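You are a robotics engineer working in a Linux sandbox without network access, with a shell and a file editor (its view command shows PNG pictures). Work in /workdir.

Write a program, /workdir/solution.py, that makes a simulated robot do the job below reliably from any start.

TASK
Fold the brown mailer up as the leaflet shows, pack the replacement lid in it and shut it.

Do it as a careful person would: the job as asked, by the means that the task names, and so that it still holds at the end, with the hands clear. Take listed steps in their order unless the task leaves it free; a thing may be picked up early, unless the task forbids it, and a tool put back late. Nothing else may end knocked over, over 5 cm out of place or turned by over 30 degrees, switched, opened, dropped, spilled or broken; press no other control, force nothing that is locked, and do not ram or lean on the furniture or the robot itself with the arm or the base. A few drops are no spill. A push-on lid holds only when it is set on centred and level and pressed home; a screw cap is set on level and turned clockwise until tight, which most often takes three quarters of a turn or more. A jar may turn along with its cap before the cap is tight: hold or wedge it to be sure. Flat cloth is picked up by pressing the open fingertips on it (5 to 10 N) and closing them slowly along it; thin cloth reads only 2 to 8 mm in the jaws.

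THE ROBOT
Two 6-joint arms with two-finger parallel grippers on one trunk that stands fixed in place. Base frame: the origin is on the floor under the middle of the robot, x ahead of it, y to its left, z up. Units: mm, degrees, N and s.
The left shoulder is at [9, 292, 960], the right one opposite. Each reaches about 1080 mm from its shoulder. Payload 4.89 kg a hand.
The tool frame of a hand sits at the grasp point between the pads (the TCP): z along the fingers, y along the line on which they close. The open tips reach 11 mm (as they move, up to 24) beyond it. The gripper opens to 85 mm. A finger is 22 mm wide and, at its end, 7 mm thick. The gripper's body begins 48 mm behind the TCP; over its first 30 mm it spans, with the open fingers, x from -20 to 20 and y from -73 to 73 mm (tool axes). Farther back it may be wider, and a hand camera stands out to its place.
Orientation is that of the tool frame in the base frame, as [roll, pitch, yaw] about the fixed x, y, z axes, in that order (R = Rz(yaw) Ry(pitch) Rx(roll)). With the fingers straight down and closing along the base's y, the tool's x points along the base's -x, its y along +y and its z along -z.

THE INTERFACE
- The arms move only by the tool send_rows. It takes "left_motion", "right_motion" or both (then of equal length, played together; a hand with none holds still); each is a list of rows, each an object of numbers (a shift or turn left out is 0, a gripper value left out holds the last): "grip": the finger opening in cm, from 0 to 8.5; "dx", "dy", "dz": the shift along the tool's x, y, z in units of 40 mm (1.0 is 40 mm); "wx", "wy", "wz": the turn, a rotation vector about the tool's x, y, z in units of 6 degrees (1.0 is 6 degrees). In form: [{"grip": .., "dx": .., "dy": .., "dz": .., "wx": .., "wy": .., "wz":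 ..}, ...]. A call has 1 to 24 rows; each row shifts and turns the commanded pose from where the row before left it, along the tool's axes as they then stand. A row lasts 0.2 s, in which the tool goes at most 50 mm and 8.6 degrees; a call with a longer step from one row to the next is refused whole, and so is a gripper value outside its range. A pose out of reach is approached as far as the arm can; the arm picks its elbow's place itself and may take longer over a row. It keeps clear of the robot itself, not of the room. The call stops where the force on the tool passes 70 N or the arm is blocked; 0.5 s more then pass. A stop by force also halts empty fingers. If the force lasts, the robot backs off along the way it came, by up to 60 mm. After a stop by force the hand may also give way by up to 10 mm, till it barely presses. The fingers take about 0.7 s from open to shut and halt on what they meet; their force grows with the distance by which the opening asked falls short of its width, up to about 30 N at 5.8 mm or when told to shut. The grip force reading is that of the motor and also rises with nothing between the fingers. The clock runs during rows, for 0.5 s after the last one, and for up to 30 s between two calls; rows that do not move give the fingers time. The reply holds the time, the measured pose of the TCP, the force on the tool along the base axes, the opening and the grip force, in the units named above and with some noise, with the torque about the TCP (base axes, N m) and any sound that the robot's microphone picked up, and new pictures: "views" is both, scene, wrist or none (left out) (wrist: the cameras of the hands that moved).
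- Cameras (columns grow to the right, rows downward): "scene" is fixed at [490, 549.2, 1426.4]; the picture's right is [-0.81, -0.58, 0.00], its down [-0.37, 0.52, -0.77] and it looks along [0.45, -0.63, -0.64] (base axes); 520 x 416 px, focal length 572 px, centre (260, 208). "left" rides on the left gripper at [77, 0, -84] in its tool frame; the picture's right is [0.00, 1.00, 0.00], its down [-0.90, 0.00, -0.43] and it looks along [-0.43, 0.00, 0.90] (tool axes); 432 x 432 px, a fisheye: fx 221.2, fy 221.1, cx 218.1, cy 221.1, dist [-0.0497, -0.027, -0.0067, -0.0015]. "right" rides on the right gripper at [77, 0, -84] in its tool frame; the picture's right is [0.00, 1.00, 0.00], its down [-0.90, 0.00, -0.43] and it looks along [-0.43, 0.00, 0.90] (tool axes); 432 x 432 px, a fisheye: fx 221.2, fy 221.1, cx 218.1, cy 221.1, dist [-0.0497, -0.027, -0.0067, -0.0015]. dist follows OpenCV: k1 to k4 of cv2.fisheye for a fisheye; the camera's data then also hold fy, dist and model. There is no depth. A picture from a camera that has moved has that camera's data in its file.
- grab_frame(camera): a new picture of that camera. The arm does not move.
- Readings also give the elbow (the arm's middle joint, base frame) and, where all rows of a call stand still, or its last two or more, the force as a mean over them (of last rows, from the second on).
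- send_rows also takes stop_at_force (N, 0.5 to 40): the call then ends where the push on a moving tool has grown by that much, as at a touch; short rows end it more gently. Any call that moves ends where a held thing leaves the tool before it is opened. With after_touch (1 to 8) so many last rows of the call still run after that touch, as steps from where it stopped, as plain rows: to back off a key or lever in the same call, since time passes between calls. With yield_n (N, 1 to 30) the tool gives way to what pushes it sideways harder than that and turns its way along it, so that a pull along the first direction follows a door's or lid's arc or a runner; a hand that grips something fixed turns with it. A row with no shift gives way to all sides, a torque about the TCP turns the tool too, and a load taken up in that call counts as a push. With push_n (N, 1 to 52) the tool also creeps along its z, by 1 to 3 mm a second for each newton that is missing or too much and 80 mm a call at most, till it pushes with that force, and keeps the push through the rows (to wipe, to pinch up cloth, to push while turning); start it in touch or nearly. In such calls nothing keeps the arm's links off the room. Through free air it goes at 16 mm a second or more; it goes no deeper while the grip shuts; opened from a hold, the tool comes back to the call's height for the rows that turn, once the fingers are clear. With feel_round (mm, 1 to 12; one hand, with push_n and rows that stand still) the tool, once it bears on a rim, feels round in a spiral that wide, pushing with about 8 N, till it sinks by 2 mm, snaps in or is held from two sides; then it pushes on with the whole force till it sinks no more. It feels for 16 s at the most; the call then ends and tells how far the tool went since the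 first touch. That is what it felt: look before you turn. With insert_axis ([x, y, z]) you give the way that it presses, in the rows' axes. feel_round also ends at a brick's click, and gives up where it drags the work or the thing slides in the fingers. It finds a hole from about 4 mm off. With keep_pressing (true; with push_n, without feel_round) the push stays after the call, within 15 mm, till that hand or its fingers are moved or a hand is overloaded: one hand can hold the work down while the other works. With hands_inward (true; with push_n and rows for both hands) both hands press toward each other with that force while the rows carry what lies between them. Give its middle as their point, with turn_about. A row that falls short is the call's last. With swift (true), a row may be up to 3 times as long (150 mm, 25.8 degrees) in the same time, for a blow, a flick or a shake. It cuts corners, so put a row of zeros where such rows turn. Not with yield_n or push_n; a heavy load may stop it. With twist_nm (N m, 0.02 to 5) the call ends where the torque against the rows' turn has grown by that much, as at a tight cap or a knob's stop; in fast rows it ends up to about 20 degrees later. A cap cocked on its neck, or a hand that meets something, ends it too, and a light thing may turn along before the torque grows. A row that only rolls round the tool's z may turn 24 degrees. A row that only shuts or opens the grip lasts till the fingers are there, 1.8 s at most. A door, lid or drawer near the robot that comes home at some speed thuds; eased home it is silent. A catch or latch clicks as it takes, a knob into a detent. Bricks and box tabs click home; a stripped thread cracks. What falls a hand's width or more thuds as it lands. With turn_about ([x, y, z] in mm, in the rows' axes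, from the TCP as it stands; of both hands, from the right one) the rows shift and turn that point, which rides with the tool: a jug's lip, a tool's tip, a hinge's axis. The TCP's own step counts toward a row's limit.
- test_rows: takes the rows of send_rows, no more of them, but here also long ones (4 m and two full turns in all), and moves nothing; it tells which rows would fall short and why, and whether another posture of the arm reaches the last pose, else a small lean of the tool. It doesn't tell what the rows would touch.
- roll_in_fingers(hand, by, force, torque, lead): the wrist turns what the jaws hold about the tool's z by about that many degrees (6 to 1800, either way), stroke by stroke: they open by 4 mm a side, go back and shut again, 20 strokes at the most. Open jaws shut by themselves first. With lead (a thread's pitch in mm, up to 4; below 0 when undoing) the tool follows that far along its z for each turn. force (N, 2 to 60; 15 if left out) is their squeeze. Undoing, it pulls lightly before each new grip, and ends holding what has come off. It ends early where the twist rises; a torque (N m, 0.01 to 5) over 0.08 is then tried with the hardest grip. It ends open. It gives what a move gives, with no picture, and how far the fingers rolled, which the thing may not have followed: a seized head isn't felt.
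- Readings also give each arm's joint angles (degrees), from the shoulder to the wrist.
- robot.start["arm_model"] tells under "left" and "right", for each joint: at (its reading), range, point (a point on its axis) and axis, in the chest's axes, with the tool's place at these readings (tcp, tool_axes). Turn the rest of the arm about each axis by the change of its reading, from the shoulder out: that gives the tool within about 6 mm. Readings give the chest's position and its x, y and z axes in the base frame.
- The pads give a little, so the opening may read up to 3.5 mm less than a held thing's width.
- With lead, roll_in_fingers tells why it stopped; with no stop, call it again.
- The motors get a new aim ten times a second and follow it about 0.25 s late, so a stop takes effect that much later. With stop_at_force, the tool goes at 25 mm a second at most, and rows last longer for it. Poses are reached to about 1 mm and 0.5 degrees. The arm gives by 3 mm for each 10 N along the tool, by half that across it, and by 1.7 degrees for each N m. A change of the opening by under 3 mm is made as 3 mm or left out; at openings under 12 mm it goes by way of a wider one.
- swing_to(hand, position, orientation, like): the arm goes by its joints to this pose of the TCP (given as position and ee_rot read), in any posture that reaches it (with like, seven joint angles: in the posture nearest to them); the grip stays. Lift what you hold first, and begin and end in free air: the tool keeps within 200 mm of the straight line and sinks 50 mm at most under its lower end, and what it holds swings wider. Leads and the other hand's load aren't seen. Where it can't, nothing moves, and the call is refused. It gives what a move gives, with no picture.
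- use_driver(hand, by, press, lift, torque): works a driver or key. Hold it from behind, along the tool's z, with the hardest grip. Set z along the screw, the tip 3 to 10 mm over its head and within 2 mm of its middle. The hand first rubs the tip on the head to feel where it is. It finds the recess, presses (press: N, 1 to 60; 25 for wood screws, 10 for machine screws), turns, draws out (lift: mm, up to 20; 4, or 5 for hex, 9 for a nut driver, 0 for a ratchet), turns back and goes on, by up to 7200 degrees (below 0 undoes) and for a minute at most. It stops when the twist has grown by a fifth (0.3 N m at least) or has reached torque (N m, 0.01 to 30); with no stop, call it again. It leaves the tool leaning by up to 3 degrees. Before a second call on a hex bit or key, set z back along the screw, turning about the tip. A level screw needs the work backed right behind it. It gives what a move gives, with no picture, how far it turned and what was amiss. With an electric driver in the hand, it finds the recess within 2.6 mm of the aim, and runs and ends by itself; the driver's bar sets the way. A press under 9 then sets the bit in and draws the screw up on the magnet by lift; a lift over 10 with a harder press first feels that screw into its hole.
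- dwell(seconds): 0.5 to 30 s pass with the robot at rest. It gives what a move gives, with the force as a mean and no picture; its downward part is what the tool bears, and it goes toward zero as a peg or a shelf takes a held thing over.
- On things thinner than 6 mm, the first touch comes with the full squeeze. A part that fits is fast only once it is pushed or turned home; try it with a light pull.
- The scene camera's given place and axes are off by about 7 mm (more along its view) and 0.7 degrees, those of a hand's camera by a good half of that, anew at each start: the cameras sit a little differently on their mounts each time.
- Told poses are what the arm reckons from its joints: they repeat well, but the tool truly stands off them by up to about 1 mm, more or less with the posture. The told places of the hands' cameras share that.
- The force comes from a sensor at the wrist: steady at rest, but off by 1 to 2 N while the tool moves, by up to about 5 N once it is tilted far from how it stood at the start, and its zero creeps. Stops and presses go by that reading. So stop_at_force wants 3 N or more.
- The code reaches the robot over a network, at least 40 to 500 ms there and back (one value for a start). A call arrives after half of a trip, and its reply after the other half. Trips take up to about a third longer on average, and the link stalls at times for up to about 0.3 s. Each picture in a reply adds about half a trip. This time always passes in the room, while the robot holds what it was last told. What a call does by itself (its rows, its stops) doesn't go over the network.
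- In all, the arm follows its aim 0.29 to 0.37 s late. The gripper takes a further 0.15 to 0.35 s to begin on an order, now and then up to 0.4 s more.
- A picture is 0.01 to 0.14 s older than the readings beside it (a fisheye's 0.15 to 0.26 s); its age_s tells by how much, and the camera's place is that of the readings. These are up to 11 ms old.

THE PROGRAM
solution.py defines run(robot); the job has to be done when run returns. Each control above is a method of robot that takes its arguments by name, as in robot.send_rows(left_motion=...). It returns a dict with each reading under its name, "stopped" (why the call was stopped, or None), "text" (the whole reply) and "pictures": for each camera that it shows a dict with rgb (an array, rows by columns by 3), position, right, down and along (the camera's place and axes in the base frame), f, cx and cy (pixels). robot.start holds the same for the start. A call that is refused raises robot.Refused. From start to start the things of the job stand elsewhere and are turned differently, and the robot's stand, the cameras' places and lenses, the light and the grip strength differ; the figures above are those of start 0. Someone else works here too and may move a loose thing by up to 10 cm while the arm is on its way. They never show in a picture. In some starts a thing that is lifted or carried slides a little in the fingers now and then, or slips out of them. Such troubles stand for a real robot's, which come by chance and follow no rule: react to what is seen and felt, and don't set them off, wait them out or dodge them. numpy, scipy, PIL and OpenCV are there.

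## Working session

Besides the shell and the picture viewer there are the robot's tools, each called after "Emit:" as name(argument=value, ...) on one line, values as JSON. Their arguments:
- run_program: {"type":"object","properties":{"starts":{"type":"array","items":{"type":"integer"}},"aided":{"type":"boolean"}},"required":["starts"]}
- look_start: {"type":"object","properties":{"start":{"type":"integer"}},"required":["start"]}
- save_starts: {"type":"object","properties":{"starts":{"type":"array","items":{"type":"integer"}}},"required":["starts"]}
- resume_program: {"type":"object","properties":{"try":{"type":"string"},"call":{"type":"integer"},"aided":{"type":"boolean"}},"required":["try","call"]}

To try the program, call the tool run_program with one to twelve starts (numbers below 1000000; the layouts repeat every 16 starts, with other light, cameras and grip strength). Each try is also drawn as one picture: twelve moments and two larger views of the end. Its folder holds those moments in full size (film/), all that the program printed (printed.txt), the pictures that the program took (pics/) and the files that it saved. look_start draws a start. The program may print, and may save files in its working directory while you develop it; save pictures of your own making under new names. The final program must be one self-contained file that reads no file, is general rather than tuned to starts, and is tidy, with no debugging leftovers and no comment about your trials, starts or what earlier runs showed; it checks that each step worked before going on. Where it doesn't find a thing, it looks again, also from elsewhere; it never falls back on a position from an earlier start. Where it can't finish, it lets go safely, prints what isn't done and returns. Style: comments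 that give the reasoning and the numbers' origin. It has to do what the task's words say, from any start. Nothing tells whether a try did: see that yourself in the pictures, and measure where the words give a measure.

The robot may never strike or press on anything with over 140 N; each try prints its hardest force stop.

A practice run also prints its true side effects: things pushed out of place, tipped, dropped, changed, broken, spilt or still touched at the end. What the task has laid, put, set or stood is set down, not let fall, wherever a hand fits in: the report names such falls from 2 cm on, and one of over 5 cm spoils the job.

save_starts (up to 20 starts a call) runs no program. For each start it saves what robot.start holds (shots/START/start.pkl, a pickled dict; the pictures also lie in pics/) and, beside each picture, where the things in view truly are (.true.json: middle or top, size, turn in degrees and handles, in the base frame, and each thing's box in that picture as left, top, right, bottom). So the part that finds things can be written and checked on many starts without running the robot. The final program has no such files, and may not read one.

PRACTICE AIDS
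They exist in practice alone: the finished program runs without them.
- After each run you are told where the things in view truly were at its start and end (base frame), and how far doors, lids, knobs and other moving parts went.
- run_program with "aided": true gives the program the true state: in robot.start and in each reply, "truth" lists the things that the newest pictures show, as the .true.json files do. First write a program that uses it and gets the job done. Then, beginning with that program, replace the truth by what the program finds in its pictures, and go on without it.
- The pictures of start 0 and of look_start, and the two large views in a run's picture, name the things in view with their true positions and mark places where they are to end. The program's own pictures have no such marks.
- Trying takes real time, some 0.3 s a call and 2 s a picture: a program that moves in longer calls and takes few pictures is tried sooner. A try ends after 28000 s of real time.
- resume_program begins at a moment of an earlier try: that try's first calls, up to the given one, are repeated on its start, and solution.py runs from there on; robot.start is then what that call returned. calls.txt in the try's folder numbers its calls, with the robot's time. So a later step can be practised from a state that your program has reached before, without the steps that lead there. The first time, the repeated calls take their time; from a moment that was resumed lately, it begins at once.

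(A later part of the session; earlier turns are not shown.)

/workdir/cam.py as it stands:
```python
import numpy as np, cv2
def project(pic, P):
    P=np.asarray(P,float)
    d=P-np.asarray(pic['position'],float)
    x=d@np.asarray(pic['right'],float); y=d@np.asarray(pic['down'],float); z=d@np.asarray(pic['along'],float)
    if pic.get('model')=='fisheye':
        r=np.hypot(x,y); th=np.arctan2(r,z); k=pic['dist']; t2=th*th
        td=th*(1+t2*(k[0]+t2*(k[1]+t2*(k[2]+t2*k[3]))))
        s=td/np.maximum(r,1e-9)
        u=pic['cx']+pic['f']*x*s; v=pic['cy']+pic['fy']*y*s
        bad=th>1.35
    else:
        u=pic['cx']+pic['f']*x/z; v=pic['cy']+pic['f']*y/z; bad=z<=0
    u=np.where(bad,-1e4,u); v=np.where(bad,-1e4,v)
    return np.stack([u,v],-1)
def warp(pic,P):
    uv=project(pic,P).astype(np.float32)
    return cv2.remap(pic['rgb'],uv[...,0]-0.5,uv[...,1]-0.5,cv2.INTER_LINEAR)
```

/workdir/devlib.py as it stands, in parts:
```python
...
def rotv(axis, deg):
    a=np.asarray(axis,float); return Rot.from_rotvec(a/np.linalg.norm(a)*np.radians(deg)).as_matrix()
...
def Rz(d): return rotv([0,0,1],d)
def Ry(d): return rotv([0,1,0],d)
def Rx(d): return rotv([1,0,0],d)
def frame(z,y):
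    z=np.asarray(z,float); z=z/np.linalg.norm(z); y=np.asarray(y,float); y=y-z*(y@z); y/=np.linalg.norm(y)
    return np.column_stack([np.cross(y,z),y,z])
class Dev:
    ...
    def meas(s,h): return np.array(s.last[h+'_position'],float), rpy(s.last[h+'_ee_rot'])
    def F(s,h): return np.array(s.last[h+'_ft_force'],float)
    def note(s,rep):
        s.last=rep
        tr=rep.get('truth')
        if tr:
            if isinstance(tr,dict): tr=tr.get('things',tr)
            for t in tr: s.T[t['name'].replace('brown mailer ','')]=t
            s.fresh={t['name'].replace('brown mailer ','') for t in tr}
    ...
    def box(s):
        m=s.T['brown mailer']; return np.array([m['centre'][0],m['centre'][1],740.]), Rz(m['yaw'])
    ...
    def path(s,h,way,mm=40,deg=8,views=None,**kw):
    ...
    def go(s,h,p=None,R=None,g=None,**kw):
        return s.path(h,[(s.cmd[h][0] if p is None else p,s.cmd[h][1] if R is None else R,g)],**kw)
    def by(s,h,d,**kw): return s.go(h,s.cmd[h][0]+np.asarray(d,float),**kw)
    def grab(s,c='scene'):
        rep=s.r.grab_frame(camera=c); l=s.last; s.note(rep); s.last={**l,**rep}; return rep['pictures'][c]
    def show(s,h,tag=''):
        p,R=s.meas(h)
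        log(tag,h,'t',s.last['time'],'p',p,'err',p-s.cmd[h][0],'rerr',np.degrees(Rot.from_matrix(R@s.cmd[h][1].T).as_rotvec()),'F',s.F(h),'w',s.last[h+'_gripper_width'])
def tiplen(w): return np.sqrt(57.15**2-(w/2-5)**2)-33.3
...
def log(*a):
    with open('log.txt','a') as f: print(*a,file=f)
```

```bash
cd /workdir; cat > lastlog <<'EOF'
#!/bin/bash
d=$(ls -d /workdir/runs/*/ | tail -1); echo $d; cat $d/log.txt | cut -c1-${1:-200}
EOF
chmod +x lastlog; ./lastlog
```

```text
/workdir/runs/007_start11/
 left t 2.7 p [ 568.2  164.3 1054.2] err [-0.2 -0.2 -0.2] rerr [ 0.   0.1 -0. ] F [-0.7  0.7  0. ] w 85.3
 left t 3.7 p [ 537.3  164.5 1054.2] err [ 0.6  0.  -0.2] rerr [0. 0. 0.] F [0.  0.6 0.1] w 85.3
 left t 6.4 p [ 569.4  164.6 1054.4] err [1.  0.1 0. ] rerr [0. 0. 0.] F [-0.9  0.1 -0.7] w 85.3
 left t 7.4 p [ 537.2  164.3 1053.9] err [ 0.5 -0.2 -0.5] rerr [0. 0. 0.] F [-0.1  0.3 -0.1] w 85.3
 left t 10.1 p [ 569.3  164.4 1054.5] err [ 0.9 -0.1  0.1] rerr [0. 0. 0.] F [-1.1  0.3 -0.1] w 85.3
 left t 11.2 p [ 537.6  164.9 1054.1] err [ 0.9  0.4 -0.3] rerr [0. 0. 0.] F [-0.7 -0.1 -0.2] w 85.3
 left t 13.8 p [ 570.2  164.6 1054.5] err [1.8 0.1 0.1] rerr [0. 0. 0.] F [-0.7  0.1 -0.1] w 85.3
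 left t 15.0 p [ 538.2  164.6 1054.1] err [ 1.5  0.1 -0.3] rerr [0. 0. 0.] F [-0.1  0.4 -0.6] w 85.3
 left t 15.9 p [ 538.2  164.5 1054.1] err [ 1.2  0.  -0.3] rerr [0. 0. 0.] F [-0.1  0.4 -0.3] w 85.3
 left t 16.7 p [ 538.2  164.5 1054.1] err [ 0.9  0.  -0.3] rerr [0. 0. 0.] F [-0.1  0.1  0.1] w 85.3
 left t 17.6 p [ 539.5  163.9 1054.2] err [ 1.9 -0.6 -0.2] rerr [0. 0. 0.] F [ 0.2  0.4 -0.1] w 85.3
 left t 18.4 p [ 539.5  163.9 1054.2] err [ 1.6 -0.6 -0.2] rerr [0. 0. 0.] F [ 0.1  0.3 -0.2] w 85.3
above t 21.3 in [-30.4 -48.2  12. ] out [ -30.2 -118.5   10.1] w 70.3 gf 0.0 F [-0.1  0.3  0. ]  [0. 0. 0.] 0
press t 23.2 in [-30.6 -46.    3. ] out [ -30.2 -118.5    0.7] w 72.5 gf 6.3 F [-4.4  0.6 15. ]  [0. 0. 0.] 0
66 t 24.6 in [-30.3 -46.6   3. ] out [ -29.8 -115.5    0.9] w 68.9 gf 6.9 F [-3.5 -1.1 14.3] fw=0.1 row=0.1 [ 0.9 -0.5  0. ] 0
62 t 26.1 in [-29.5 -49.8   3.1] out [ -29.4 -112.9    0.7] w 63.2 gf 12.3 F [-2.8 -4.8 15.6] fw=0.1 lbe=0.1 rbe=0.1 row=0.1 [0.5 0.9 0. ] 0
58 t 27.7 in [-28.9 -53.    3.2] out [ -28.8 -107.4    1.1] w 54.4 gf 14.6 F [ 0.8 -0.4  8.7] bw=-0.1 fw=0.8 lbe=0.1 lfe=0.5 low=0.3 lid=-0.1 rbe=0.3 rfe=0.5 row=0.5 [0.9 6.3 0. ] 0
   stopped: stopped in row 2 (left hand): the held thing left the tool; the comman
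3 t 29.0 in [-28.7 -48.2   2. ] out [ -28.7 -107.4    1.5] w 59.2 gf 0.1 F [-1.2 -1.2  2.3] bw=-0.1 fw=0.2 lbe=0.1 lfe=0.5 low=0.3 rbe=0.3 rfe=0.5 row=0.4 [0.5 7.6 0. ] 0
8 t 30.7 in [-29.3 -46.4  -0.7] out [ -29.3 -106.8    7. ] w 60.9 gf 3.0 F [0.5 2.9 7.9] bw=-0.1 fw=0.2 lbe=0.1 lfe=0.5 low=0.3 rbe=0.3 rfe=0.5 row=0.2 [0.5 5.4 0. ] 0
15 t 32.2 in [-29.7 -49.   -3.1] out [ -29.7 -107.5   12.4] w 60.5 gf 0.7 F [-1.3 -0.6  4.2] bw=-0.1 fw=0.2 lbe=0.1 lfe=0.5 low=0.2 rbe=0.3 rfe=0.5 [0.  2.2 0. ] 0
22 t 33.7 in [-29.9 -49.4  -3.9] out [ -29.8 -105.1   18.6] w 60.1 gf 0.1 F [-0.8 -1.7  3.3] fw=0.2 lbe=0.1 lfe=0.5 low=0.2 rbe=0.3 rfe=0.5 [0.  2.2 0. ] 0
30 t 35.2 in [-29.3 -49.8  -2.1] out [ -29.4 -101.4   27.8] w 59.6 gf 0.1 F [-1.5 -1.4  4.1] fw=0.2 lbe=0.1 lfe=0.5 low=0.2 rbe=0.3 rfe=0.5 [0.5 3.1 0. ] 0
50 t 36.9 in [-30.1 -51.2  -1.8] out [-30.2 -95.6  23.8] w 51.2 gf 0.0 F [-0.5 -1.2  4.4] fw=0.2 lbe=0.1 lfe=0.5 low=0.2 rbe=0.3 rfe=0.5 [0.  2.2 0. ] 0
42 t 38.5 in [-29.5 -51.4  -1.9] out [-29.6 -88.9  19.8] w 43.3 gf 0.0 F [-1.5 -2.   3.6] fw=0.2 lbe=0.1 lfe=0.5 low=0.1 rbe=0.3 rfe=0.5 [0.  2.2 0. ] 0
34 t 39.6 in [-29.9 -51.4  -1.9] out [-30.  -82.   15.8] w 35.3 gf 0.0 F [-0.7 -2.1  4.1] fw=0.2 lbe=0.1 lfe=0.5 low=0.1 rbe=0.3 rfe=0.5 [0.  2.2 0. ] 0
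26 t 40.7 in [-29.9 -50.9  -1.7] out [-30.  -74.7  12.1] w 27.5 gf 0.1 F [-1.  -2.8  3.7] fw=0.2 lbe=0.1 lfe=0.5 low=0.1 rbe=0.3 rfe=0.5 [0.5 3.1 0. ] 0
18 t 41.8 in [-29.9 -51.   -2.4] out [-29.9 -67.8   7.4] w 19.5 gf 0.0 F [-0.9 -2.6  4.3] fw=0.2 lbe=0.1 lfe=0.5 low=0.1 rbe=0.3 rfe=0.5 [0.5 3.1 0. ] 0
10 t 43.5 in [-29.7 -51.4  -1.5] out [-29.7 -60.4   3.8] w 10.5 gf 0.1 F [-0.6 -2.7  4.1] fw=0.2 lbe=0.1 lfe=0.5 low=0.1 rbe=0.3 rfe=0.5 [0.  4.5 0. ] 0
open t 46.6 in [-30.1 -50.2  -0.9] out [ -30.2 -101.8   29. ] w 59.6 gf 0.4 F [-0.9  0.2  5. ] fw=0.2 lbe=0.1 lfe=0.5 rbe=0.3 rfe=0.5 [0.5 5.4 0. ] 0
  +3 t 50.2 in [-30.1 -50.2  -1. ] out [ -30.1 -101.7   28.9] w 59.6 gf 0.1 F [-0.6 -0.   4.7] fw=0.2 lbe=0.1 lfe=0.5 rbe=0.3 rfe=0.5 [0.5 5.4 0. ] 0
  +10 t 60.8 in [-30.1 -50.2  -1. ] out [ -30.2 -101.8   28.9] w 59.6 gf 0.3 F [-0.4  0.   5.1] fw=0.2 lbe=0.1 lfe=0.4 rbe=0.3 rfe=0.5 [0.5 5.4 0. ] 0
  +30 t 91.4 in [-30.1 -50.2  -1. ] out [ -30.2 -101.8   28.9] w 59.6 gf 0.1 F [-0.7 -0.7  4.6] fw=0.2 lbe=0.1 lfe=0.4 rbe=0.2 rfe=0.5 [0.5 5.4 0. ] 0
up t 93.0 in [-30.2 -50.3 148. ] out [ -30.3 -100.8  177.4] w 58.4 gf 0.0 F [-0.4 -1.2  0.4] fw=0.2 lbe=0.1 lfe=0.4 rbe=0.2 rfe=0.5 [0.5 5.4 0. ] 0
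```

```bash
cd /workdir; cat >> devlib.py <<'EOF'
def sync(d,h): d.cmd[h]=d.meas(h)
EOF
cat > solution.py <<'EOF'
import sys, os
sys.path.insert(0,'/workdir')
from devlib import *
def run(robot):
    d=Dev(robot)
    c,B=d.box()
    W=lambda x,y,z:c+B@np.array([x,y,z],float)
    V=lambda *v:B@np.array(v,float)
    X=-25
    Rr=frame(V(-1,0,-0.8),V(0,-1,0))
    if Rr[2,0]<0: Rr=Rr@Rz(180)
    tip=lambda R,p:p-23.5*R[:,2]
    d.go('right',tip(Rr,W(X+8,45,120)),Rr,0)
    d.go('right',tip(Rr,W(X+8,45,20)),Rr,0)
    d.by('right',[0,0,-20],mm=2,stop_at_force=4)
    d.by('right',[0,0,-11]); d.show('right')
    Rl=B@Rx(8)@frame([0,0,-1],[0,-1,0])
    w=30
    off=np.array([0,w/2,tiplen(w)])
    pad=lambda R,p:p-R@off
    d.go('left',pad(Rl,W(X,-120,100)),Rl,w); sync(d,'left')
    d.go('left',pad(Rl,W(X,-120,10)),Rl); sync(d,'left')
    d.go('left',pad(Rl,W(X,-120,1.3)),Rl,mm=3)
    def rep(tag):
        p,R=d.meas('left'); q,Q=d.cmd['left']
        log(tag,'t',d.last['time'],'pad',B.T@(p+R@off-c),'cmd',B.T@(q+Q@off-c),'w',d.last['left_gripper_width'],'FL',B.T@(d.F('left')-F0),'FR',B.T@d.F('right'),d.T['front wall']['now'],B.T@(d.box()[0]-c))
    F0=d.F('left')
    for i in range(12):
        d.by('left',V(0,1.5,0)); 
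        if (B.T@(d.F('left')-F0))[1]<-9: break
    rep('push')
    p0=d.cmd['left'][0]+Rl@off; H=W(0,-56.5,1.5); ax=V(-1,0,0)
    for a in (3,6,10,15,20,30,45,60):
        Q=rotv(ax,a)
        d.go('left',pad(Rl,H+Q@(p0-H)),mm=3,views='wrist'); rep(a)
    if d.T['front wall']['now']<30: return
    Rv=B@Rx(30)@frame([0,0,-1],[0,-1,0])
    def release(tag):
        d.go('left',pad(Rl,W(X,-125,45)),Rl,mm=10,views='wrist'); rep(tag+' released')
        for t in (3,10,30):
            d.note(robot.dwell(seconds=t)); d.grab('left'); rep('  +%d'%t)
    d.by('left',V(0,-10,15))
    d.by('left',V(0,-10,35),views='wrist'); rep('60 released')
    for t in (3,10,30):
        d.note(robot.dwell(seconds=t)); d.grab('left'); rep('  +%d'%t)
EOF
```

```text
(no output)
```

Emit:
run_program(starts=[11], aided=true)

```text
start 11: the program ran to its end; ended at 34 s after 27 calls; force stops 0; side effects: post box is still touched; picture: runs/008_start11/film.png
truly, at the start (base frame, mm): brown mailer middle [751.0, -46.0, 741.0], turned -63.0 degrees; replacement lid middle [854.0, -381.0, 756.0], turned 141.0 degrees; brown mailer inside top [754.0, -45.0, 743.0], turned -63.0 degrees; brown mailer left inner wall middle [666.0, 120.0, 741.0], turned to 0.0 degrees (shut 90.0, open 0.0); brown mailer left wall top middle [681.0, 92.0, 741.0], turned to 0.0 degrees (shut 90.0, open 0.0); brown mailer left front ear middle [624.0, 18.0, 741.0], turned to -0.0 degrees (shut 90.0, open 0.0); brown mailer left outer wall middle [695.0, 63.0, 741.0], turned to -0.0 degrees (shut 90.0, open 0.0); brown mailer right front ear middle [728.0, -187.0, 741.0], turned to -0.0 degrees (shut 90.0, open 0.0); brown mailer left back ear middle [774.0, 94.0, 741.0], turned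 to 0.0 degrees (shut 90.0, open 0.0); brown mailer front wall middle [675.0, -85.0, 741.0], turned to 0.0 degrees (shut 90.0, open 0.0); brown mailer right inner wall middle [835.0, -213.0, 741.0], turned to 0.0 degrees (shut 90.0, open 0.0); brown mailer right wall top middle [821.0, -184.0, 741.0], turned to 0.0 degrees (shut 90.0, open 0.0); brown mailer right outer wall middle [806.0, -156.0, 741.0], turned to -0.0 degrees (shut 90.0, open 0.0); brown mailer left lid wing middle [856.0, 123.0, 741.0], turned to 0.0 degrees (shut 90.0, open 0.0)
truly, at the end (base frame, mm): brown mailer middle [751.0, -46.0, 741.0], turned -63.0 degrees; replacement lid middle [854.0, -381.0, 756.0], turned 141.0 degrees; brown mailer inside top [755.0, -44.0, 743.0], turned -63.0 degrees; brown mailer back wall middle [828.0, -7.0, 741.0], turned to 0.0 degrees (shut 90.0, open 0.0); brown mailer front wall middle [675.0, -85.0, 742.0], turned to -0.0 degrees (shut 90.0, open 0.0); brown mailer left front ear middle [625.0, 18.0, 742.0], turned to 0.0 degrees (shut 90.0, open 0.0); brown mailer right back ear middle [878.0, -111.0, 742.0], turned to 0.0 degrees (shut 90.0, open 0.0); brown mailer left back ear middle [775.0, 94.0, 742.0], turned to 0.0 degrees (shut 90.0, open 0.0); brown mailer lid middle [903.0, 30.0, 742.0], turned to -0.0 degrees (shut 90.0, open 0.0); brown mailer right outer wall middle [807.0, -155.0, 742.0], turned to 0.0 degrees (shut 90.0, open 0.0); brown mailer left outer wall middle [696.0, 63.0, 742.0], turned to 0.0 degrees (shut 90.0, open 0.0); brown mailer right front ear middle [728.0, -187.0, 742.0], turned to -0.0 degrees (shut 90.0, open 0.0); brown mailer left wall top middle [682.0, 92.0, 742.0], turned to -0.0 degrees (shut 90.0, open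 0.0); brown mailer right wall top middle [821.0, -184.0, 742.0], turned to -0.0 degrees (shut 90.0, open 0.0); brown mailer right lid wing middle [950.0, -61.0, 742.0], turned to -0.0 degrees (shut 90.0, open 0.0); brown mailer left lid wing middle [857.0, 123.0, 742.0], turned to 0.0 degrees (shut 90.0, open 0.0)
truly, parts that move: brown mailer left inner wall turns from 90 (shut) to 0 (open) degrees: 0 at the start, 0 to 0 on the way, 0 at the end; brown mailer left wall top turns from 90 (shut) to 0 (open) degrees: 0 at the start, 0 to 0 on the way, -0 at the end; brown mailer left front ear turns from 90 (shut) to 0 (open) degrees: -0 at the start, -0 to -0 on the way, 0 at the end; brown mailer left outer wall turns from 90 (shut) to 0 (open) degrees: -0 at the start, -0 to -0 on the way, 0 at the end; brown mailer right front ear turns from 90 (shut) to 0 (open) degrees: -0 at the start, -0 to -0 on the way, -0 at the end; brown mailer left back ear turns from 90 (shut) to 0 (open) degrees: 0 at the start, 0 to 0 on the way, 0 at the end; brown mailer front wall turns from 90 (shut) to 0 (open) degrees: 0 at the start, 0 to 0 on the way, -0 at the end; brown mailer right inner wall turns from 90 (shut) to 0 (open) degrees: 0 at the start, 0 to 0 on the way, 0 at the end
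```

```bash
cd /workdir; ./lastlog
```

```text
/workdir/runs/008_start11/
   stopped: stopped in row 7 (right hand): the force on the tool changed by as muc
 right t 7.3 p [791.8 -27.4 765.5] err [-0.1 -0.1 10.5] rerr [0.6 0.2 0.1] F [-8.5  2.6 25.1] w 0.0
push t 24.9 pad [ -24.3 -104.     3.6] cmd [ -25.  -102.     1.3] w 30.0 FL [-0.2 -2.8  3.7] FR [-5.8 -4.3 24.2] -0.0 [0. 0. 0.]
3 t 25.8 pad [ -24.5 -102.3    3.9] cmd [ -25.  -101.9    3.7] w 29.6 FL [-0.5 -0.8 -0.6] FR [-5.7 -4.5 24.7] -0.0 [0. 0. 0.]
6 t 26.9 pad [ -24.5 -101.8    6.7] cmd [ -25.  -101.8    6.1] w 29.6 FL [-0.7 -0.2 -0.3] FR [-5.8 -4.3 24.5] -0.0 [0. 0. 0.]
10 t 28.0 pad [ -25.1 -101.1    9.2] cmd [ -25.  -101.3    9.2] w 29.6 FL [-0.6 -0.3 -1. ] FR [-5.4 -4.4 24.5] -0.0 [0. 0. 0.]
15 t 29.1 pad [-24.9 -99.9  13.1] cmd [ -25.  -100.5   13.1] w 29.6 FL [-0.6 -0.1 -0.8] FR [-5.5 -4.4 24.6] -0.0 [0. 0. 0.]
20 t 30.2 pad [-25.3 -98.9  17.2] cmd [-25.  -99.3  16.9] w 29.6 FL [-0.6  0.3 -1.1] FR [-5.5 -4.3 24.4] -0.0 [0. 0. 0.]
30 t 31.4 pad [-25.1 -96.3  23.9] cmd [-25.  -96.   24.1] w 29.6 FL [-0.1  0.  -1.3] FR [-5.6 -4.  24.8] -0.0 [0. 0. 0.]
45 t 32.9 pad [-25.1 -89.1  33.5] cmd [-25.  -88.8  33.5] w 29.6 FL [-1.   0.3 -0.7] FR [-5.4 -4.  24.8] -0.0 [0. 0. 0.]
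60 t 34.4 pad [-24.8 -79.6  41.3] cmd [-25.  -79.4  40.8] w 29.6 FL [-0.3  0.4 -1.1] FR [-5.4 -3.8 24.5] -0.0 [0. 0. 0.]
```

```bash
cd /workdir; cat > solution.py <<'EOF'
import sys, os
sys.path.insert(0,'/workdir')
from devlib import *
def run(robot):
    d=Dev(robot)
    out=[]
    P=np.array([750,-30,880.])
    # left hand level, pointing along -y; the right camera looks down on it
    Rl=frame([0,-1,0],[-1,0,0]); log(Rl)
    if Rl[2,0]>0: Rl=Rl@Rz(180)
    camax=np.array([-0.43,0,0.9]); campos=np.array([77,0,-84.])
    Rr=frame([0,0,-1],[1,0,0])
    if Rr[1,0]<0: Rr=Rr@Rz(180)
    Rr=Rr@Ry(25.5)
    d.go('left',P+[0,100,100],Rl,0); sync(d,'left')
    for roll in (0,90):
        R=Rl@Rz(roll)
        d.go('left',P,R,0); sync(d,'left')
        for dist,back in ((190,60),(110,-5)):
            d.go('right',P+[0,back,dist]-Rr@campos+[0,0,0],Rr,85); sync(d,'right')
            for g in ((0,30,85) if roll==0 else (0,85)):
                d.path('left',[(P,R,g)]*4)
                pic=d.grab('right'); out.append((roll,dist,g,pic,d.meas('left')))
        d.by('right',[0,-50,100])
    pickle.dump(out,open('grip.pkl','wb'))
EOF
```

```text
(no output)
```

Emit:
run_program(starts=[0])

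```text
start 0: the program ran to its end; ended at 33 s after 29 calls; force stops 0; side effects: none; picture: runs/009_start0/film.png
truly, at the start (base frame, mm): brown mailer middle [783.0, -115.0, 741.0], turned -50.0 degrees; replacement lid middle [722.0, -381.0, 756.0], turned 53.0 degrees; brown mailer inside top [786.0, -112.0, 743.0], turned -50.0 degrees; brown mailer left inner wall middle [664.0, 29.0, 741.0], turned to 0.0 degrees (shut 90.0, open 0.0); brown mailer left wall top middle [685.0, 4.0, 741.0], turned to 0.0 degrees (shut 90.0, open 0.0); brown mailer left outer wall middle [705.0, -21.0, 741.0], turned to -0.0 degrees (shut 90.0, open 0.0); brown mailer left front ear middle [645.0, -80.0, 741.0], turned to -0.0 degrees (shut 90.0, open 0.0); brown mailer left back ear middle [775.0, 27.0, 741.0], turned to 0.0 degrees (shut 90.0, open 0.0); brown mailer left lid wing middle [849.0, 73.0, 741.0], turned to 0.0 degrees (shut 90.0, open 0.0); brown mailer front wall middle [718.0, -169.0, 741.0], turned to 0.0 degrees (shut 90.0, open 0.0); brown mailer back wall middle [849.0, -60.0, 741.0], turned to -0.0 degrees (shut 90.0, open 0.0); brown mailer lid middle [914.0, -7.0, 741.0], turned to -0.0 degrees (shut 90.0, open 0.0); brown mailer right front ear middle [792.0, -257.0, 741.0], turned to -0.0 degrees (shut 90.0, open 0.0); brown mailer right outer wall middle [861.0, -209.0, 741.0], turned to -0.0 degrees (shut 90.0, open 0.0); brown mailer tuck flap middle [976.0, 44.0, 741.0], turned to -0.0 degrees (shut 90.0, open 0.0)
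truly, at the end (base frame, mm): brown mailer middle [783.0, -115.0, 741.0], turned -50.0 degrees; replacement lid middle [722.0, -381.0, 756.0], turned 53.0 degrees; brown mailer inside top [786.0, -112.0, 743.0], turned -50.0 degrees; brown mailer left outer wall middle [705.0, -21.0, 741.0], turned to -0.0 degrees (shut 90.0, open 0.0); brown mailer left back ear middle [775.0, 27.0, 741.0], turned to 0.0 degrees (shut 90.0, open 0.0); brown mailer left wall top middle [685.0, 4.0, 741.0], turned to 0.0 degrees (shut 90.0, open 0.0); brown mailer back wall middle [849.0, -60.0, 741.0], turned to -0.0 degrees (shut 90.0, open 0.0); brown mailer left inner wall middle [664.0, 29.0, 741.0], turned to 0.0 degrees (shut 90.0, open 0.0); brown mailer left front ear middle [645.0, -80.0, 741.0], turned to -0.0 degrees (shut 90.0, open 0.0); brown mailer left lid wing middle [849.0, 73.0, 741.0], turned to 0.0 degrees (shut 90.0, open 0.0); brown mailer front wall middle [718.0, -169.0, 741.0], turned to 0.0 degrees (shut 90.0, open 0.0); brown mailer lid middle [914.0, -7.0, 741.0], turned to -0.0 degrees (shut 90.0, open 0.0); brown mailer right back ear middle [921.0, -150.0, 741.0], turned to 0.0 degrees (shut 90.0, open 0.0); brown mailer right outer wall middle [861.0, -209.0, 741.0], turned to -0.0 degrees (shut 90.0, open 0.0); brown mailer right front ear middle [792.0, -257.0, 741.0], turned to -0.0 degrees (shut 90.0, open 0.0); brown mailer right lid wing middle [980.0, -86.0, 741.0], turned to 0.0 degrees (shut 90.0, open 0.0)
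truly, parts that move: brown mailer left inner wall turns from 90 (shut) to 0 (open) degrees: 0 at the start, 0 to 0 on the way, 0 at the end; brown mailer left wall top turns from 90 (shut) to 0 (open) degrees: 0 at the start, 0 to 0 on the way, 0 at the end; brown mailer left outer wall turns from 90 (shut) to 0 (open) degrees: -0 at the start, -0 to -0 on the way, -0 at the end; brown mailer left front ear turns from 90 (shut) to 0 (open) degrees: -0 at the start, -0 to -0 on the way, -0 at the end; brown mailer left back ear turns from 90 (shut) to 0 (open) degrees: 0 at the start, 0 to 0 on the way, 0 at the end; brown mailer left lid wing turns from 90 (shut) to 0 (open) degrees: 0 at the start, 0 to 0 on the way, 0 at the end; brown mailer front wall turns from 90 (shut) to 0 (open) degrees: 0 at the start, 0 to 0 on the way, 0 at the end; brown mailer back wall turns from 90 (shut) to 0 (open) degrees: -0 at the start, -0 to -0 on the way, -0 at the end
```

```bash
cd /workdir; ./lastlog; python3 -c "
import pickle,glob,numpy as np,cv2
from cam import *
from PIL import Image
out=pickle.load(open(sorted(glob.glob('runs/*/'))[-1]+'grip.pkl','rb'))
ims=[o[3]['rgb'] for o in out]
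Image.fromarray(np.vstack([np.hstack(ims[:5]),np.hstack(ims[5:10])])).save('my/g.png')
"
```

```text
/workdir/runs/009_start0/
[[ 0. -1.  0.]
 [ 0.  0. -1.]
 [ 1.  0.  0.]]
   stopped: stopped in row 4 (left hand): the arm was blocked; the commanded pose 
   stopped: stopped in row 2 (left hand): the arm was blocked (forearm on somethin
   stopped: stopped in row 2 (left hand): the arm was blocked (forearm on somethin
   stopped: stopped in row 2 (left hand): the arm was blocked (forearm on somethin
   stopped: stopped in row 2 (left hand): the arm was blocked (forearm on somethin
   stopped: stopped in row 2 (left hand): the arm was blocked (forearm on somethin
   stopped: stopped in row 2 (left hand): the arm was blocked; the commanded pose 
   stopped: stopped in row 9 (left hand): the arm was blocked (forearm on somethin
   stopped: stopped in row 5 (left hand): the arm was blocked; the commanded pose 
   stopped: stopped in row 4 (left hand): the arm was blocked (forearm on somethin
   stopped: stopped in row 3 (left hand): the arm was blocked (forearm on somethin
   stopped: stopped in row 3 (left hand): the arm was blocked (forearm on somethin
```

View /workdir/my/g.png

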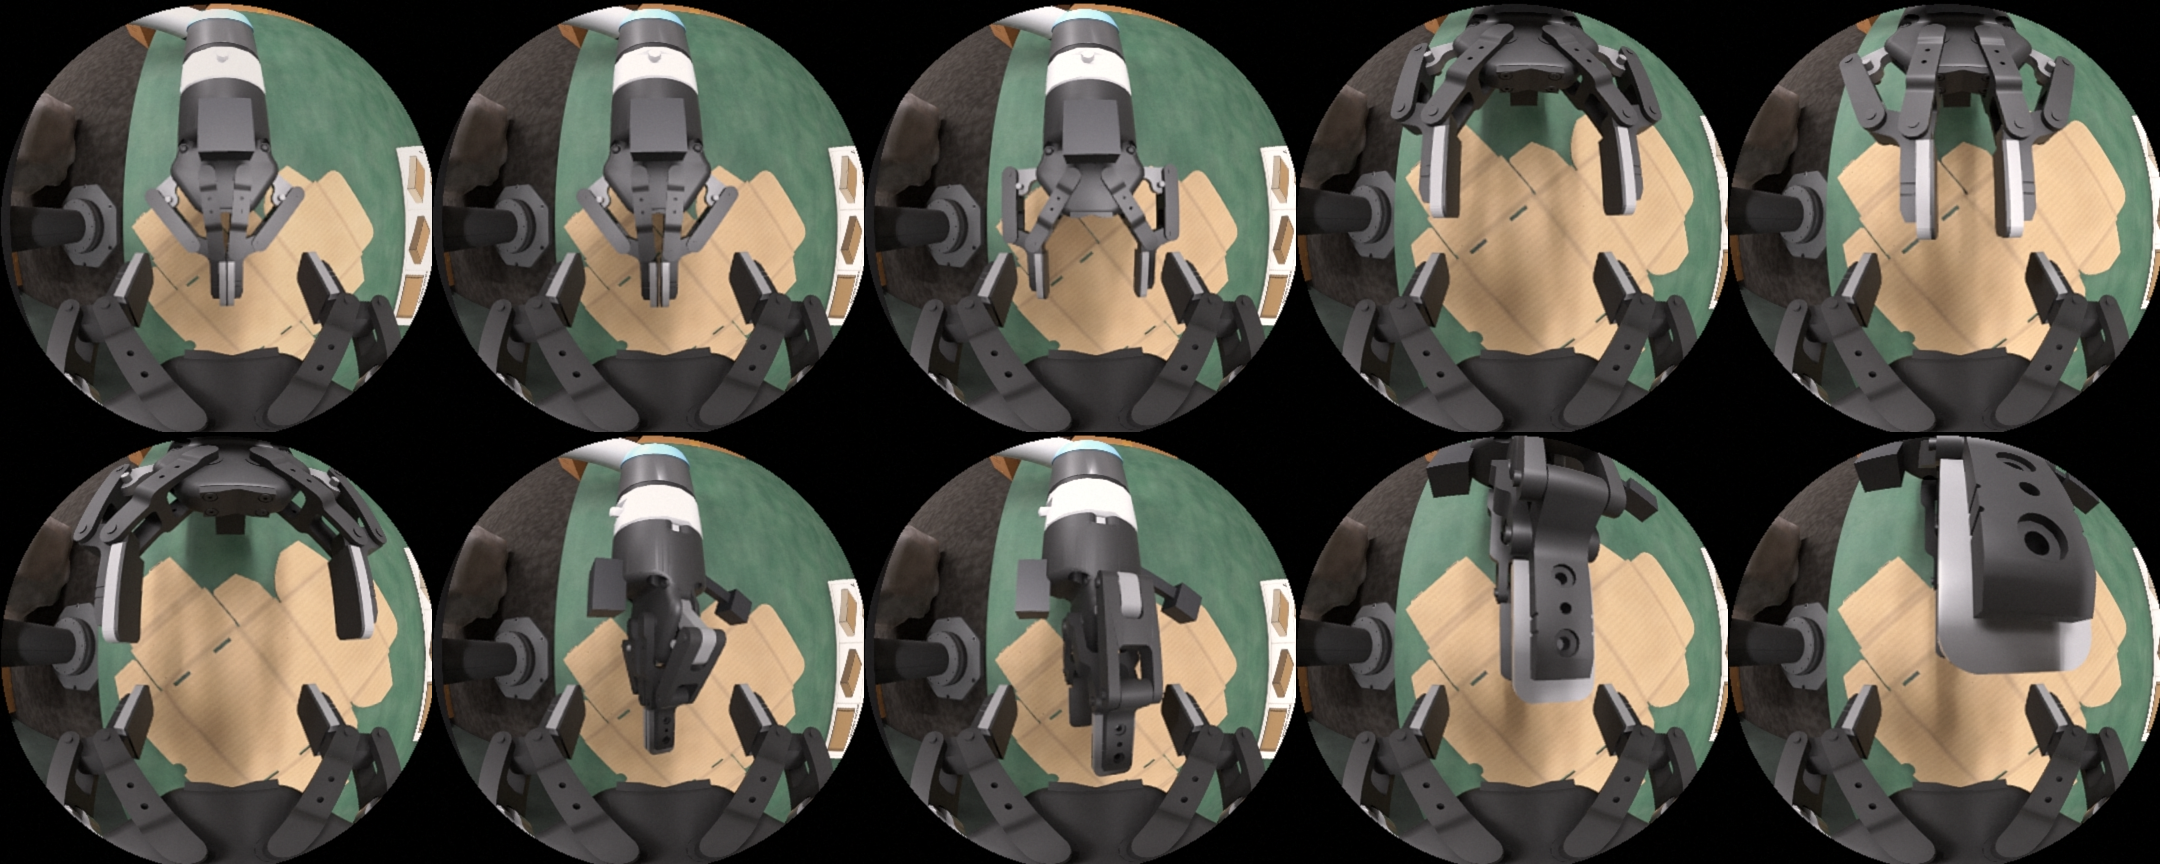

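```bash
cd /workdir; python3 -c "
import pickle,glob,numpy as np,cv2
from cam import *
from PIL import Image
out=pickle.load(open('runs/009_start0/grip.pkl','rb'))
ims=[]
S=3
for k,off in ((0,0),(2,0),(4,11),(6,0)):
    roll,dist,g,pic,(p,R)=out[k]
    a=np.arange(-100,100,1/S); z=np.arange(-230,35,1/S)
    Z,A=np.meshgrid(z,a,indexing='ij')
    cam=R.T@(pic['position']-p); print(k,cam.round(1))
    if roll==0: L=np.stack([0*A+off*np.sign(cam[0]),A,Z],-1)
    else: L=np.stack([A,0*A,Z],-1)
    im=warp(pic,p+L@R.T); im=np.clip(im.astype(float)*1.5,0,255).astype(np.uint8)
    for v in range(-100,100,20): cv2.line(im,((v+100)*S,0),((v+100)*S,999),(255,255,0) if v==0 else (0,160,255),1); cv2.putText(im,str(v),((v+100)*S,790),0,0.4,(255,0,0),1)
    for v in range(-220,35,20): cv2.line(im,(0,(v+230)*S),(999,(v+230)*S),(255,255,0) if v==0 else (0,160,255),1); cv2.putText(im,str(v),(0,(v+230)*S),0,0.45,(255,0,0),1)
    ims.append(im)
Image.fromarray(np.hstack(ims)).save('my/g.png')
"
```

```text
0 [-170.8   -1.4  -49.4]
2 [-169.6   -0.9  -50.7]
4 [-88.4  -4.7  14.2]
6 [-68.3 151.4 -58. ]
```

View /workdir/my/g.png

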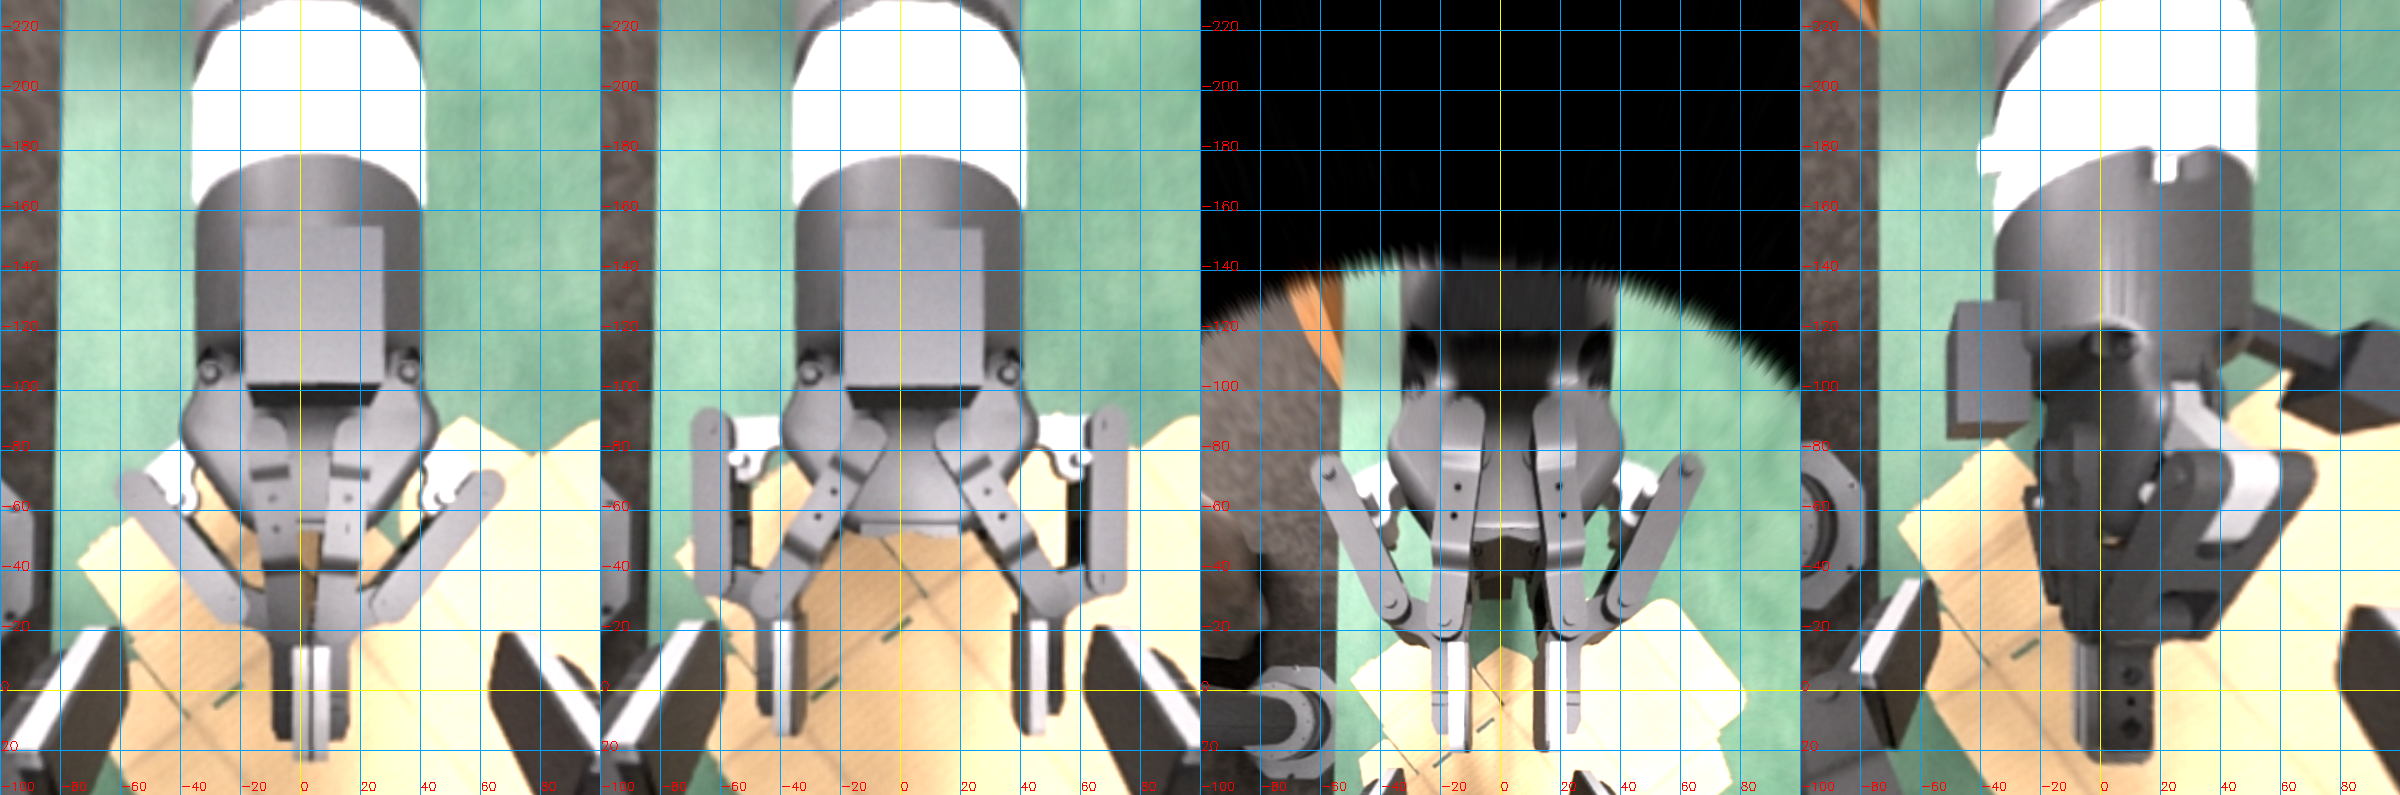

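```bash
cd /workdir; cat > solution.py <<'EOF'
import sys, os
sys.path.insert(0,'/workdir')
from devlib import *
def run(robot):
    d=Dev(robot)
    c,B=d.box()
    W=lambda x,y,z:c+B@np.array([x,y,z],float)
    V=lambda *v:B@np.array(v,float)
    X=-28
    Rr=frame(V(-1,0,-0.8),V(0,-1,0))
    if Rr[2,0]<0: Rr=Rr@Rz(180)
    tip=lambda R,p:p-23.5*R[:,2]
    d.go('right',tip(Rr,W(X+8,45,120)),Rr,0)
    d.go('right',tip(Rr,W(X+8,45,20)),Rr,0)
    d.by('right',[0,0,-20],mm=2,stop_at_force=4)
    d.note(robot.send_rows(right_motion=[{}]*5,push_n=30,keep_pressing=True,insert_axis=list(Rr.T@[0,0,-1.]))); d.show('right'); log(d.last['text'][-300:])
    R0=B@frame([0,0,-1],[0,-1,0])
    for name,Rl,w,off in (('back',R0,0,[0,-6.5,23.5]),('side',R0@Rz(90),0,[-11*np.sign((R0@Rz(90))[:,0]@V(0,-1,0)),0,23.5]),('pad',B@Rx(6)@frame([0,0,-1],[0,-1,0]),40,[0,20,tiplen(40)])):
        off=np.array(off,float); log(name)
        pad=lambda R,p:p-R@off
        d.go('left',pad(Rl,W(X,-119,60)),Rl,w); sync(d,'left')
        d.go('left',pad(Rl,W(X,-119,10)),Rl); sync(d,'left')
        F0=d.F('left')
        d.by('left',[0,0,-14],mm=2,stop_at_force=4)
        def rep(tag):
            p,R=d.meas('left'); q,Q=d.cmd['left']
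            log(tag,'t',d.last['time'],'pad',B.T@(p+R@off-c),'cmd',B.T@(q+Q@off-c),'w',d.last['left_gripper_width'],'FL',B.T@(d.F('left')-F0),'FR',B.T@d.F('right'),d.T['front wall']['now'],B.T@(d.box()[0]-c))
        rep('touch')
        d.by('left',[0,0,-0.3])
        for i in range(10):
            d.by('left',V(0,1.5,0)); 
            if i>2: rep(i)
            if (B.T@(d.F('left')-F0))[1]<-9: break
        d.by('left',V(-4,0,0),mm=1); rep('slide-'); d.by('left',V(6,0,0),mm=1); rep('slide+')
        p0=d.cmd['left'][0]+Rl@off; H=W(0,-56.5,0); ax=V(-1,0,0)
        for a in (3,6,10,15):
            Q=rotv(ax,a)
            d.go('left',pad(Rl,H+Q@(p0-H)),mm=2,views='wrist'); rep(a)
        d.by('left',V(0,-10,5)); d.by('left',V(0,0,45),views='wrist'); rep('released')
EOF
```

```text
(no output)
```

Emit:
run_program(starts=[11], aided=true)

```text
start 11: the program ran to its end; ended at 82 s after 65 calls; force stops 0; side effects: post box is still touched; picture: runs/010_start11/film.png
truly, at the start (base frame, mm): brown mailer middle [751.0, -46.0, 741.0], turned -63.0 degrees; replacement lid middle [854.0, -381.0, 756.0], turned 141.0 degrees; brown mailer inside top [754.0, -45.0, 743.0], turned -63.0 degrees; brown mailer left inner wall middle [666.0, 120.0, 741.0], turned to 0.0 degrees (shut 90.0, open 0.0); brown mailer left wall top middle [681.0, 92.0, 741.0], turned to 0.0 degrees (shut 90.0, open 0.0); brown mailer left front ear middle [624.0, 18.0, 741.0], turned to -0.0 degrees (shut 90.0, open 0.0); brown mailer left outer wall middle [695.0, 63.0, 741.0], turned to -0.0 degrees (shut 90.0, open 0.0); brown mailer right front ear middle [728.0, -187.0, 741.0], turned to -0.0 degrees (shut 90.0, open 0.0); brown mailer left back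 ear middle [774.0, 94.0, 741.0], turned to 0.0 degrees (shut 90.0, open 0.0); brown mailer front wall middle [675.0, -85.0, 741.0], turned to 0.0 degrees (shut 90.0, open 0.0); brown mailer right inner wall middle [835.0, -213.0, 741.0], turned to 0.0 degrees (shut 90.0, open 0.0); brown mailer right wall top middle [821.0, -184.0, 741.0], turned to 0.0 degrees (shut 90.0, open 0.0); brown mailer right outer wall middle [806.0, -156.0, 741.0], turned to -0.0 degrees (shut 90.0, open 0.0); brown mailer left lid wing middle [856.0, 123.0, 741.0], turned to 0.0 degrees (shut 90.0, open 0.0)
truly, at the end (base frame, mm): brown mailer middle [755.0, -45.0, 741.0], turned -63.0 degrees; replacement lid middle [854.0, -381.0, 756.0], turned 141.0 degrees; brown mailer inside top [759.0, -44.0, 743.0], turned -63.0 degrees; brown mailer back wall middle [832.0, -7.0, 742.0], turned to 0.1 degrees (shut 90.0, open 0.0); brown mailer front wall middle [679.0, -84.0, 742.0], turned to -0.0 degrees (shut 90.0, open 0.0); brown mailer left back ear middle [779.0, 95.0, 742.0], turned to 0.0 degrees (shut 90.0, open 0.0); brown mailer left front ear middle [629.0, 19.0, 742.0], turned to 0.0 degrees (shut 90.0, open 0.0); brown mailer right back ear middle [882.0, -110.0, 742.0], turned to 0.0 degrees (shut 90.0, open 0.0); brown mailer lid middle [907.0, 31.0, 742.0], turned to -0.1 degrees (shut 90.0, open 0.0); brown mailer left outer wall middle [700.0, 64.0, 742.0], turned to 0.1 degrees (shut 90.0, open 0.0); brown mailer right outer wall middle [810.0, -155.0, 742.0], turned to 0.0 degrees (shut 90.0, open 0.0); brown mailer left wall top middle [686.0, 93.0, 742.0], turned to -0.0 degrees (shut 90.0, open 0.0); brown mailer left lid wing middle [861.0, 123.0, 742.0], turned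 to -0.0 degrees (shut 90.0, open 0.0); brown mailer right wall top middle [825.0, -184.0, 742.0], turned to -0.0 degrees (shut 90.0, open 0.0); brown mailer right lid wing middle [954.0, -61.0, 742.0], turned to -0.0 degrees (shut 90.0, open 0.0); brown mailer right front ear middle [732.0, -186.0, 742.0], turned to -0.0 degrees (shut 90.0, open 0.0)
truly, parts that move: brown mailer left inner wall turns from 90 (shut) to 0 (open) degrees: 0 at the start, 0 to 0 on the way, 0 at the end; brown mailer left wall top turns from 90 (shut) to 0 (open) degrees: 0 at the start, 0 to 0 on the way, -0 at the end; brown mailer left front ear turns from 90 (shut) to 0 (open) degrees: -0 at the start, -0 to -0 on the way, 0 at the end; brown mailer left outer wall turns from 90 (shut) to 0 (open) degrees: -0 at the start, -0 to 0.1 on the way, 0.1 at the end; brown mailer right front ear turns from 90 (shut) to 0 (open) degrees: -0 at the start, -0 to -0 on the way, -0 at the end; brown mailer left back ear turns from 90 (shut) to 0 (open) degrees: 0 at the start, 0 to 0 on the way, 0 at the end; brown mailer front wall turns from 90 (shut) to 0 (open) degrees: 0 at the start, 0 to 10.4 on the way, -0 at the end; brown mailer right inner wall turns from 90 (shut) to 0 (open) degrees: 0 at the start, 0 to 0 on the way, 0 at the end
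```

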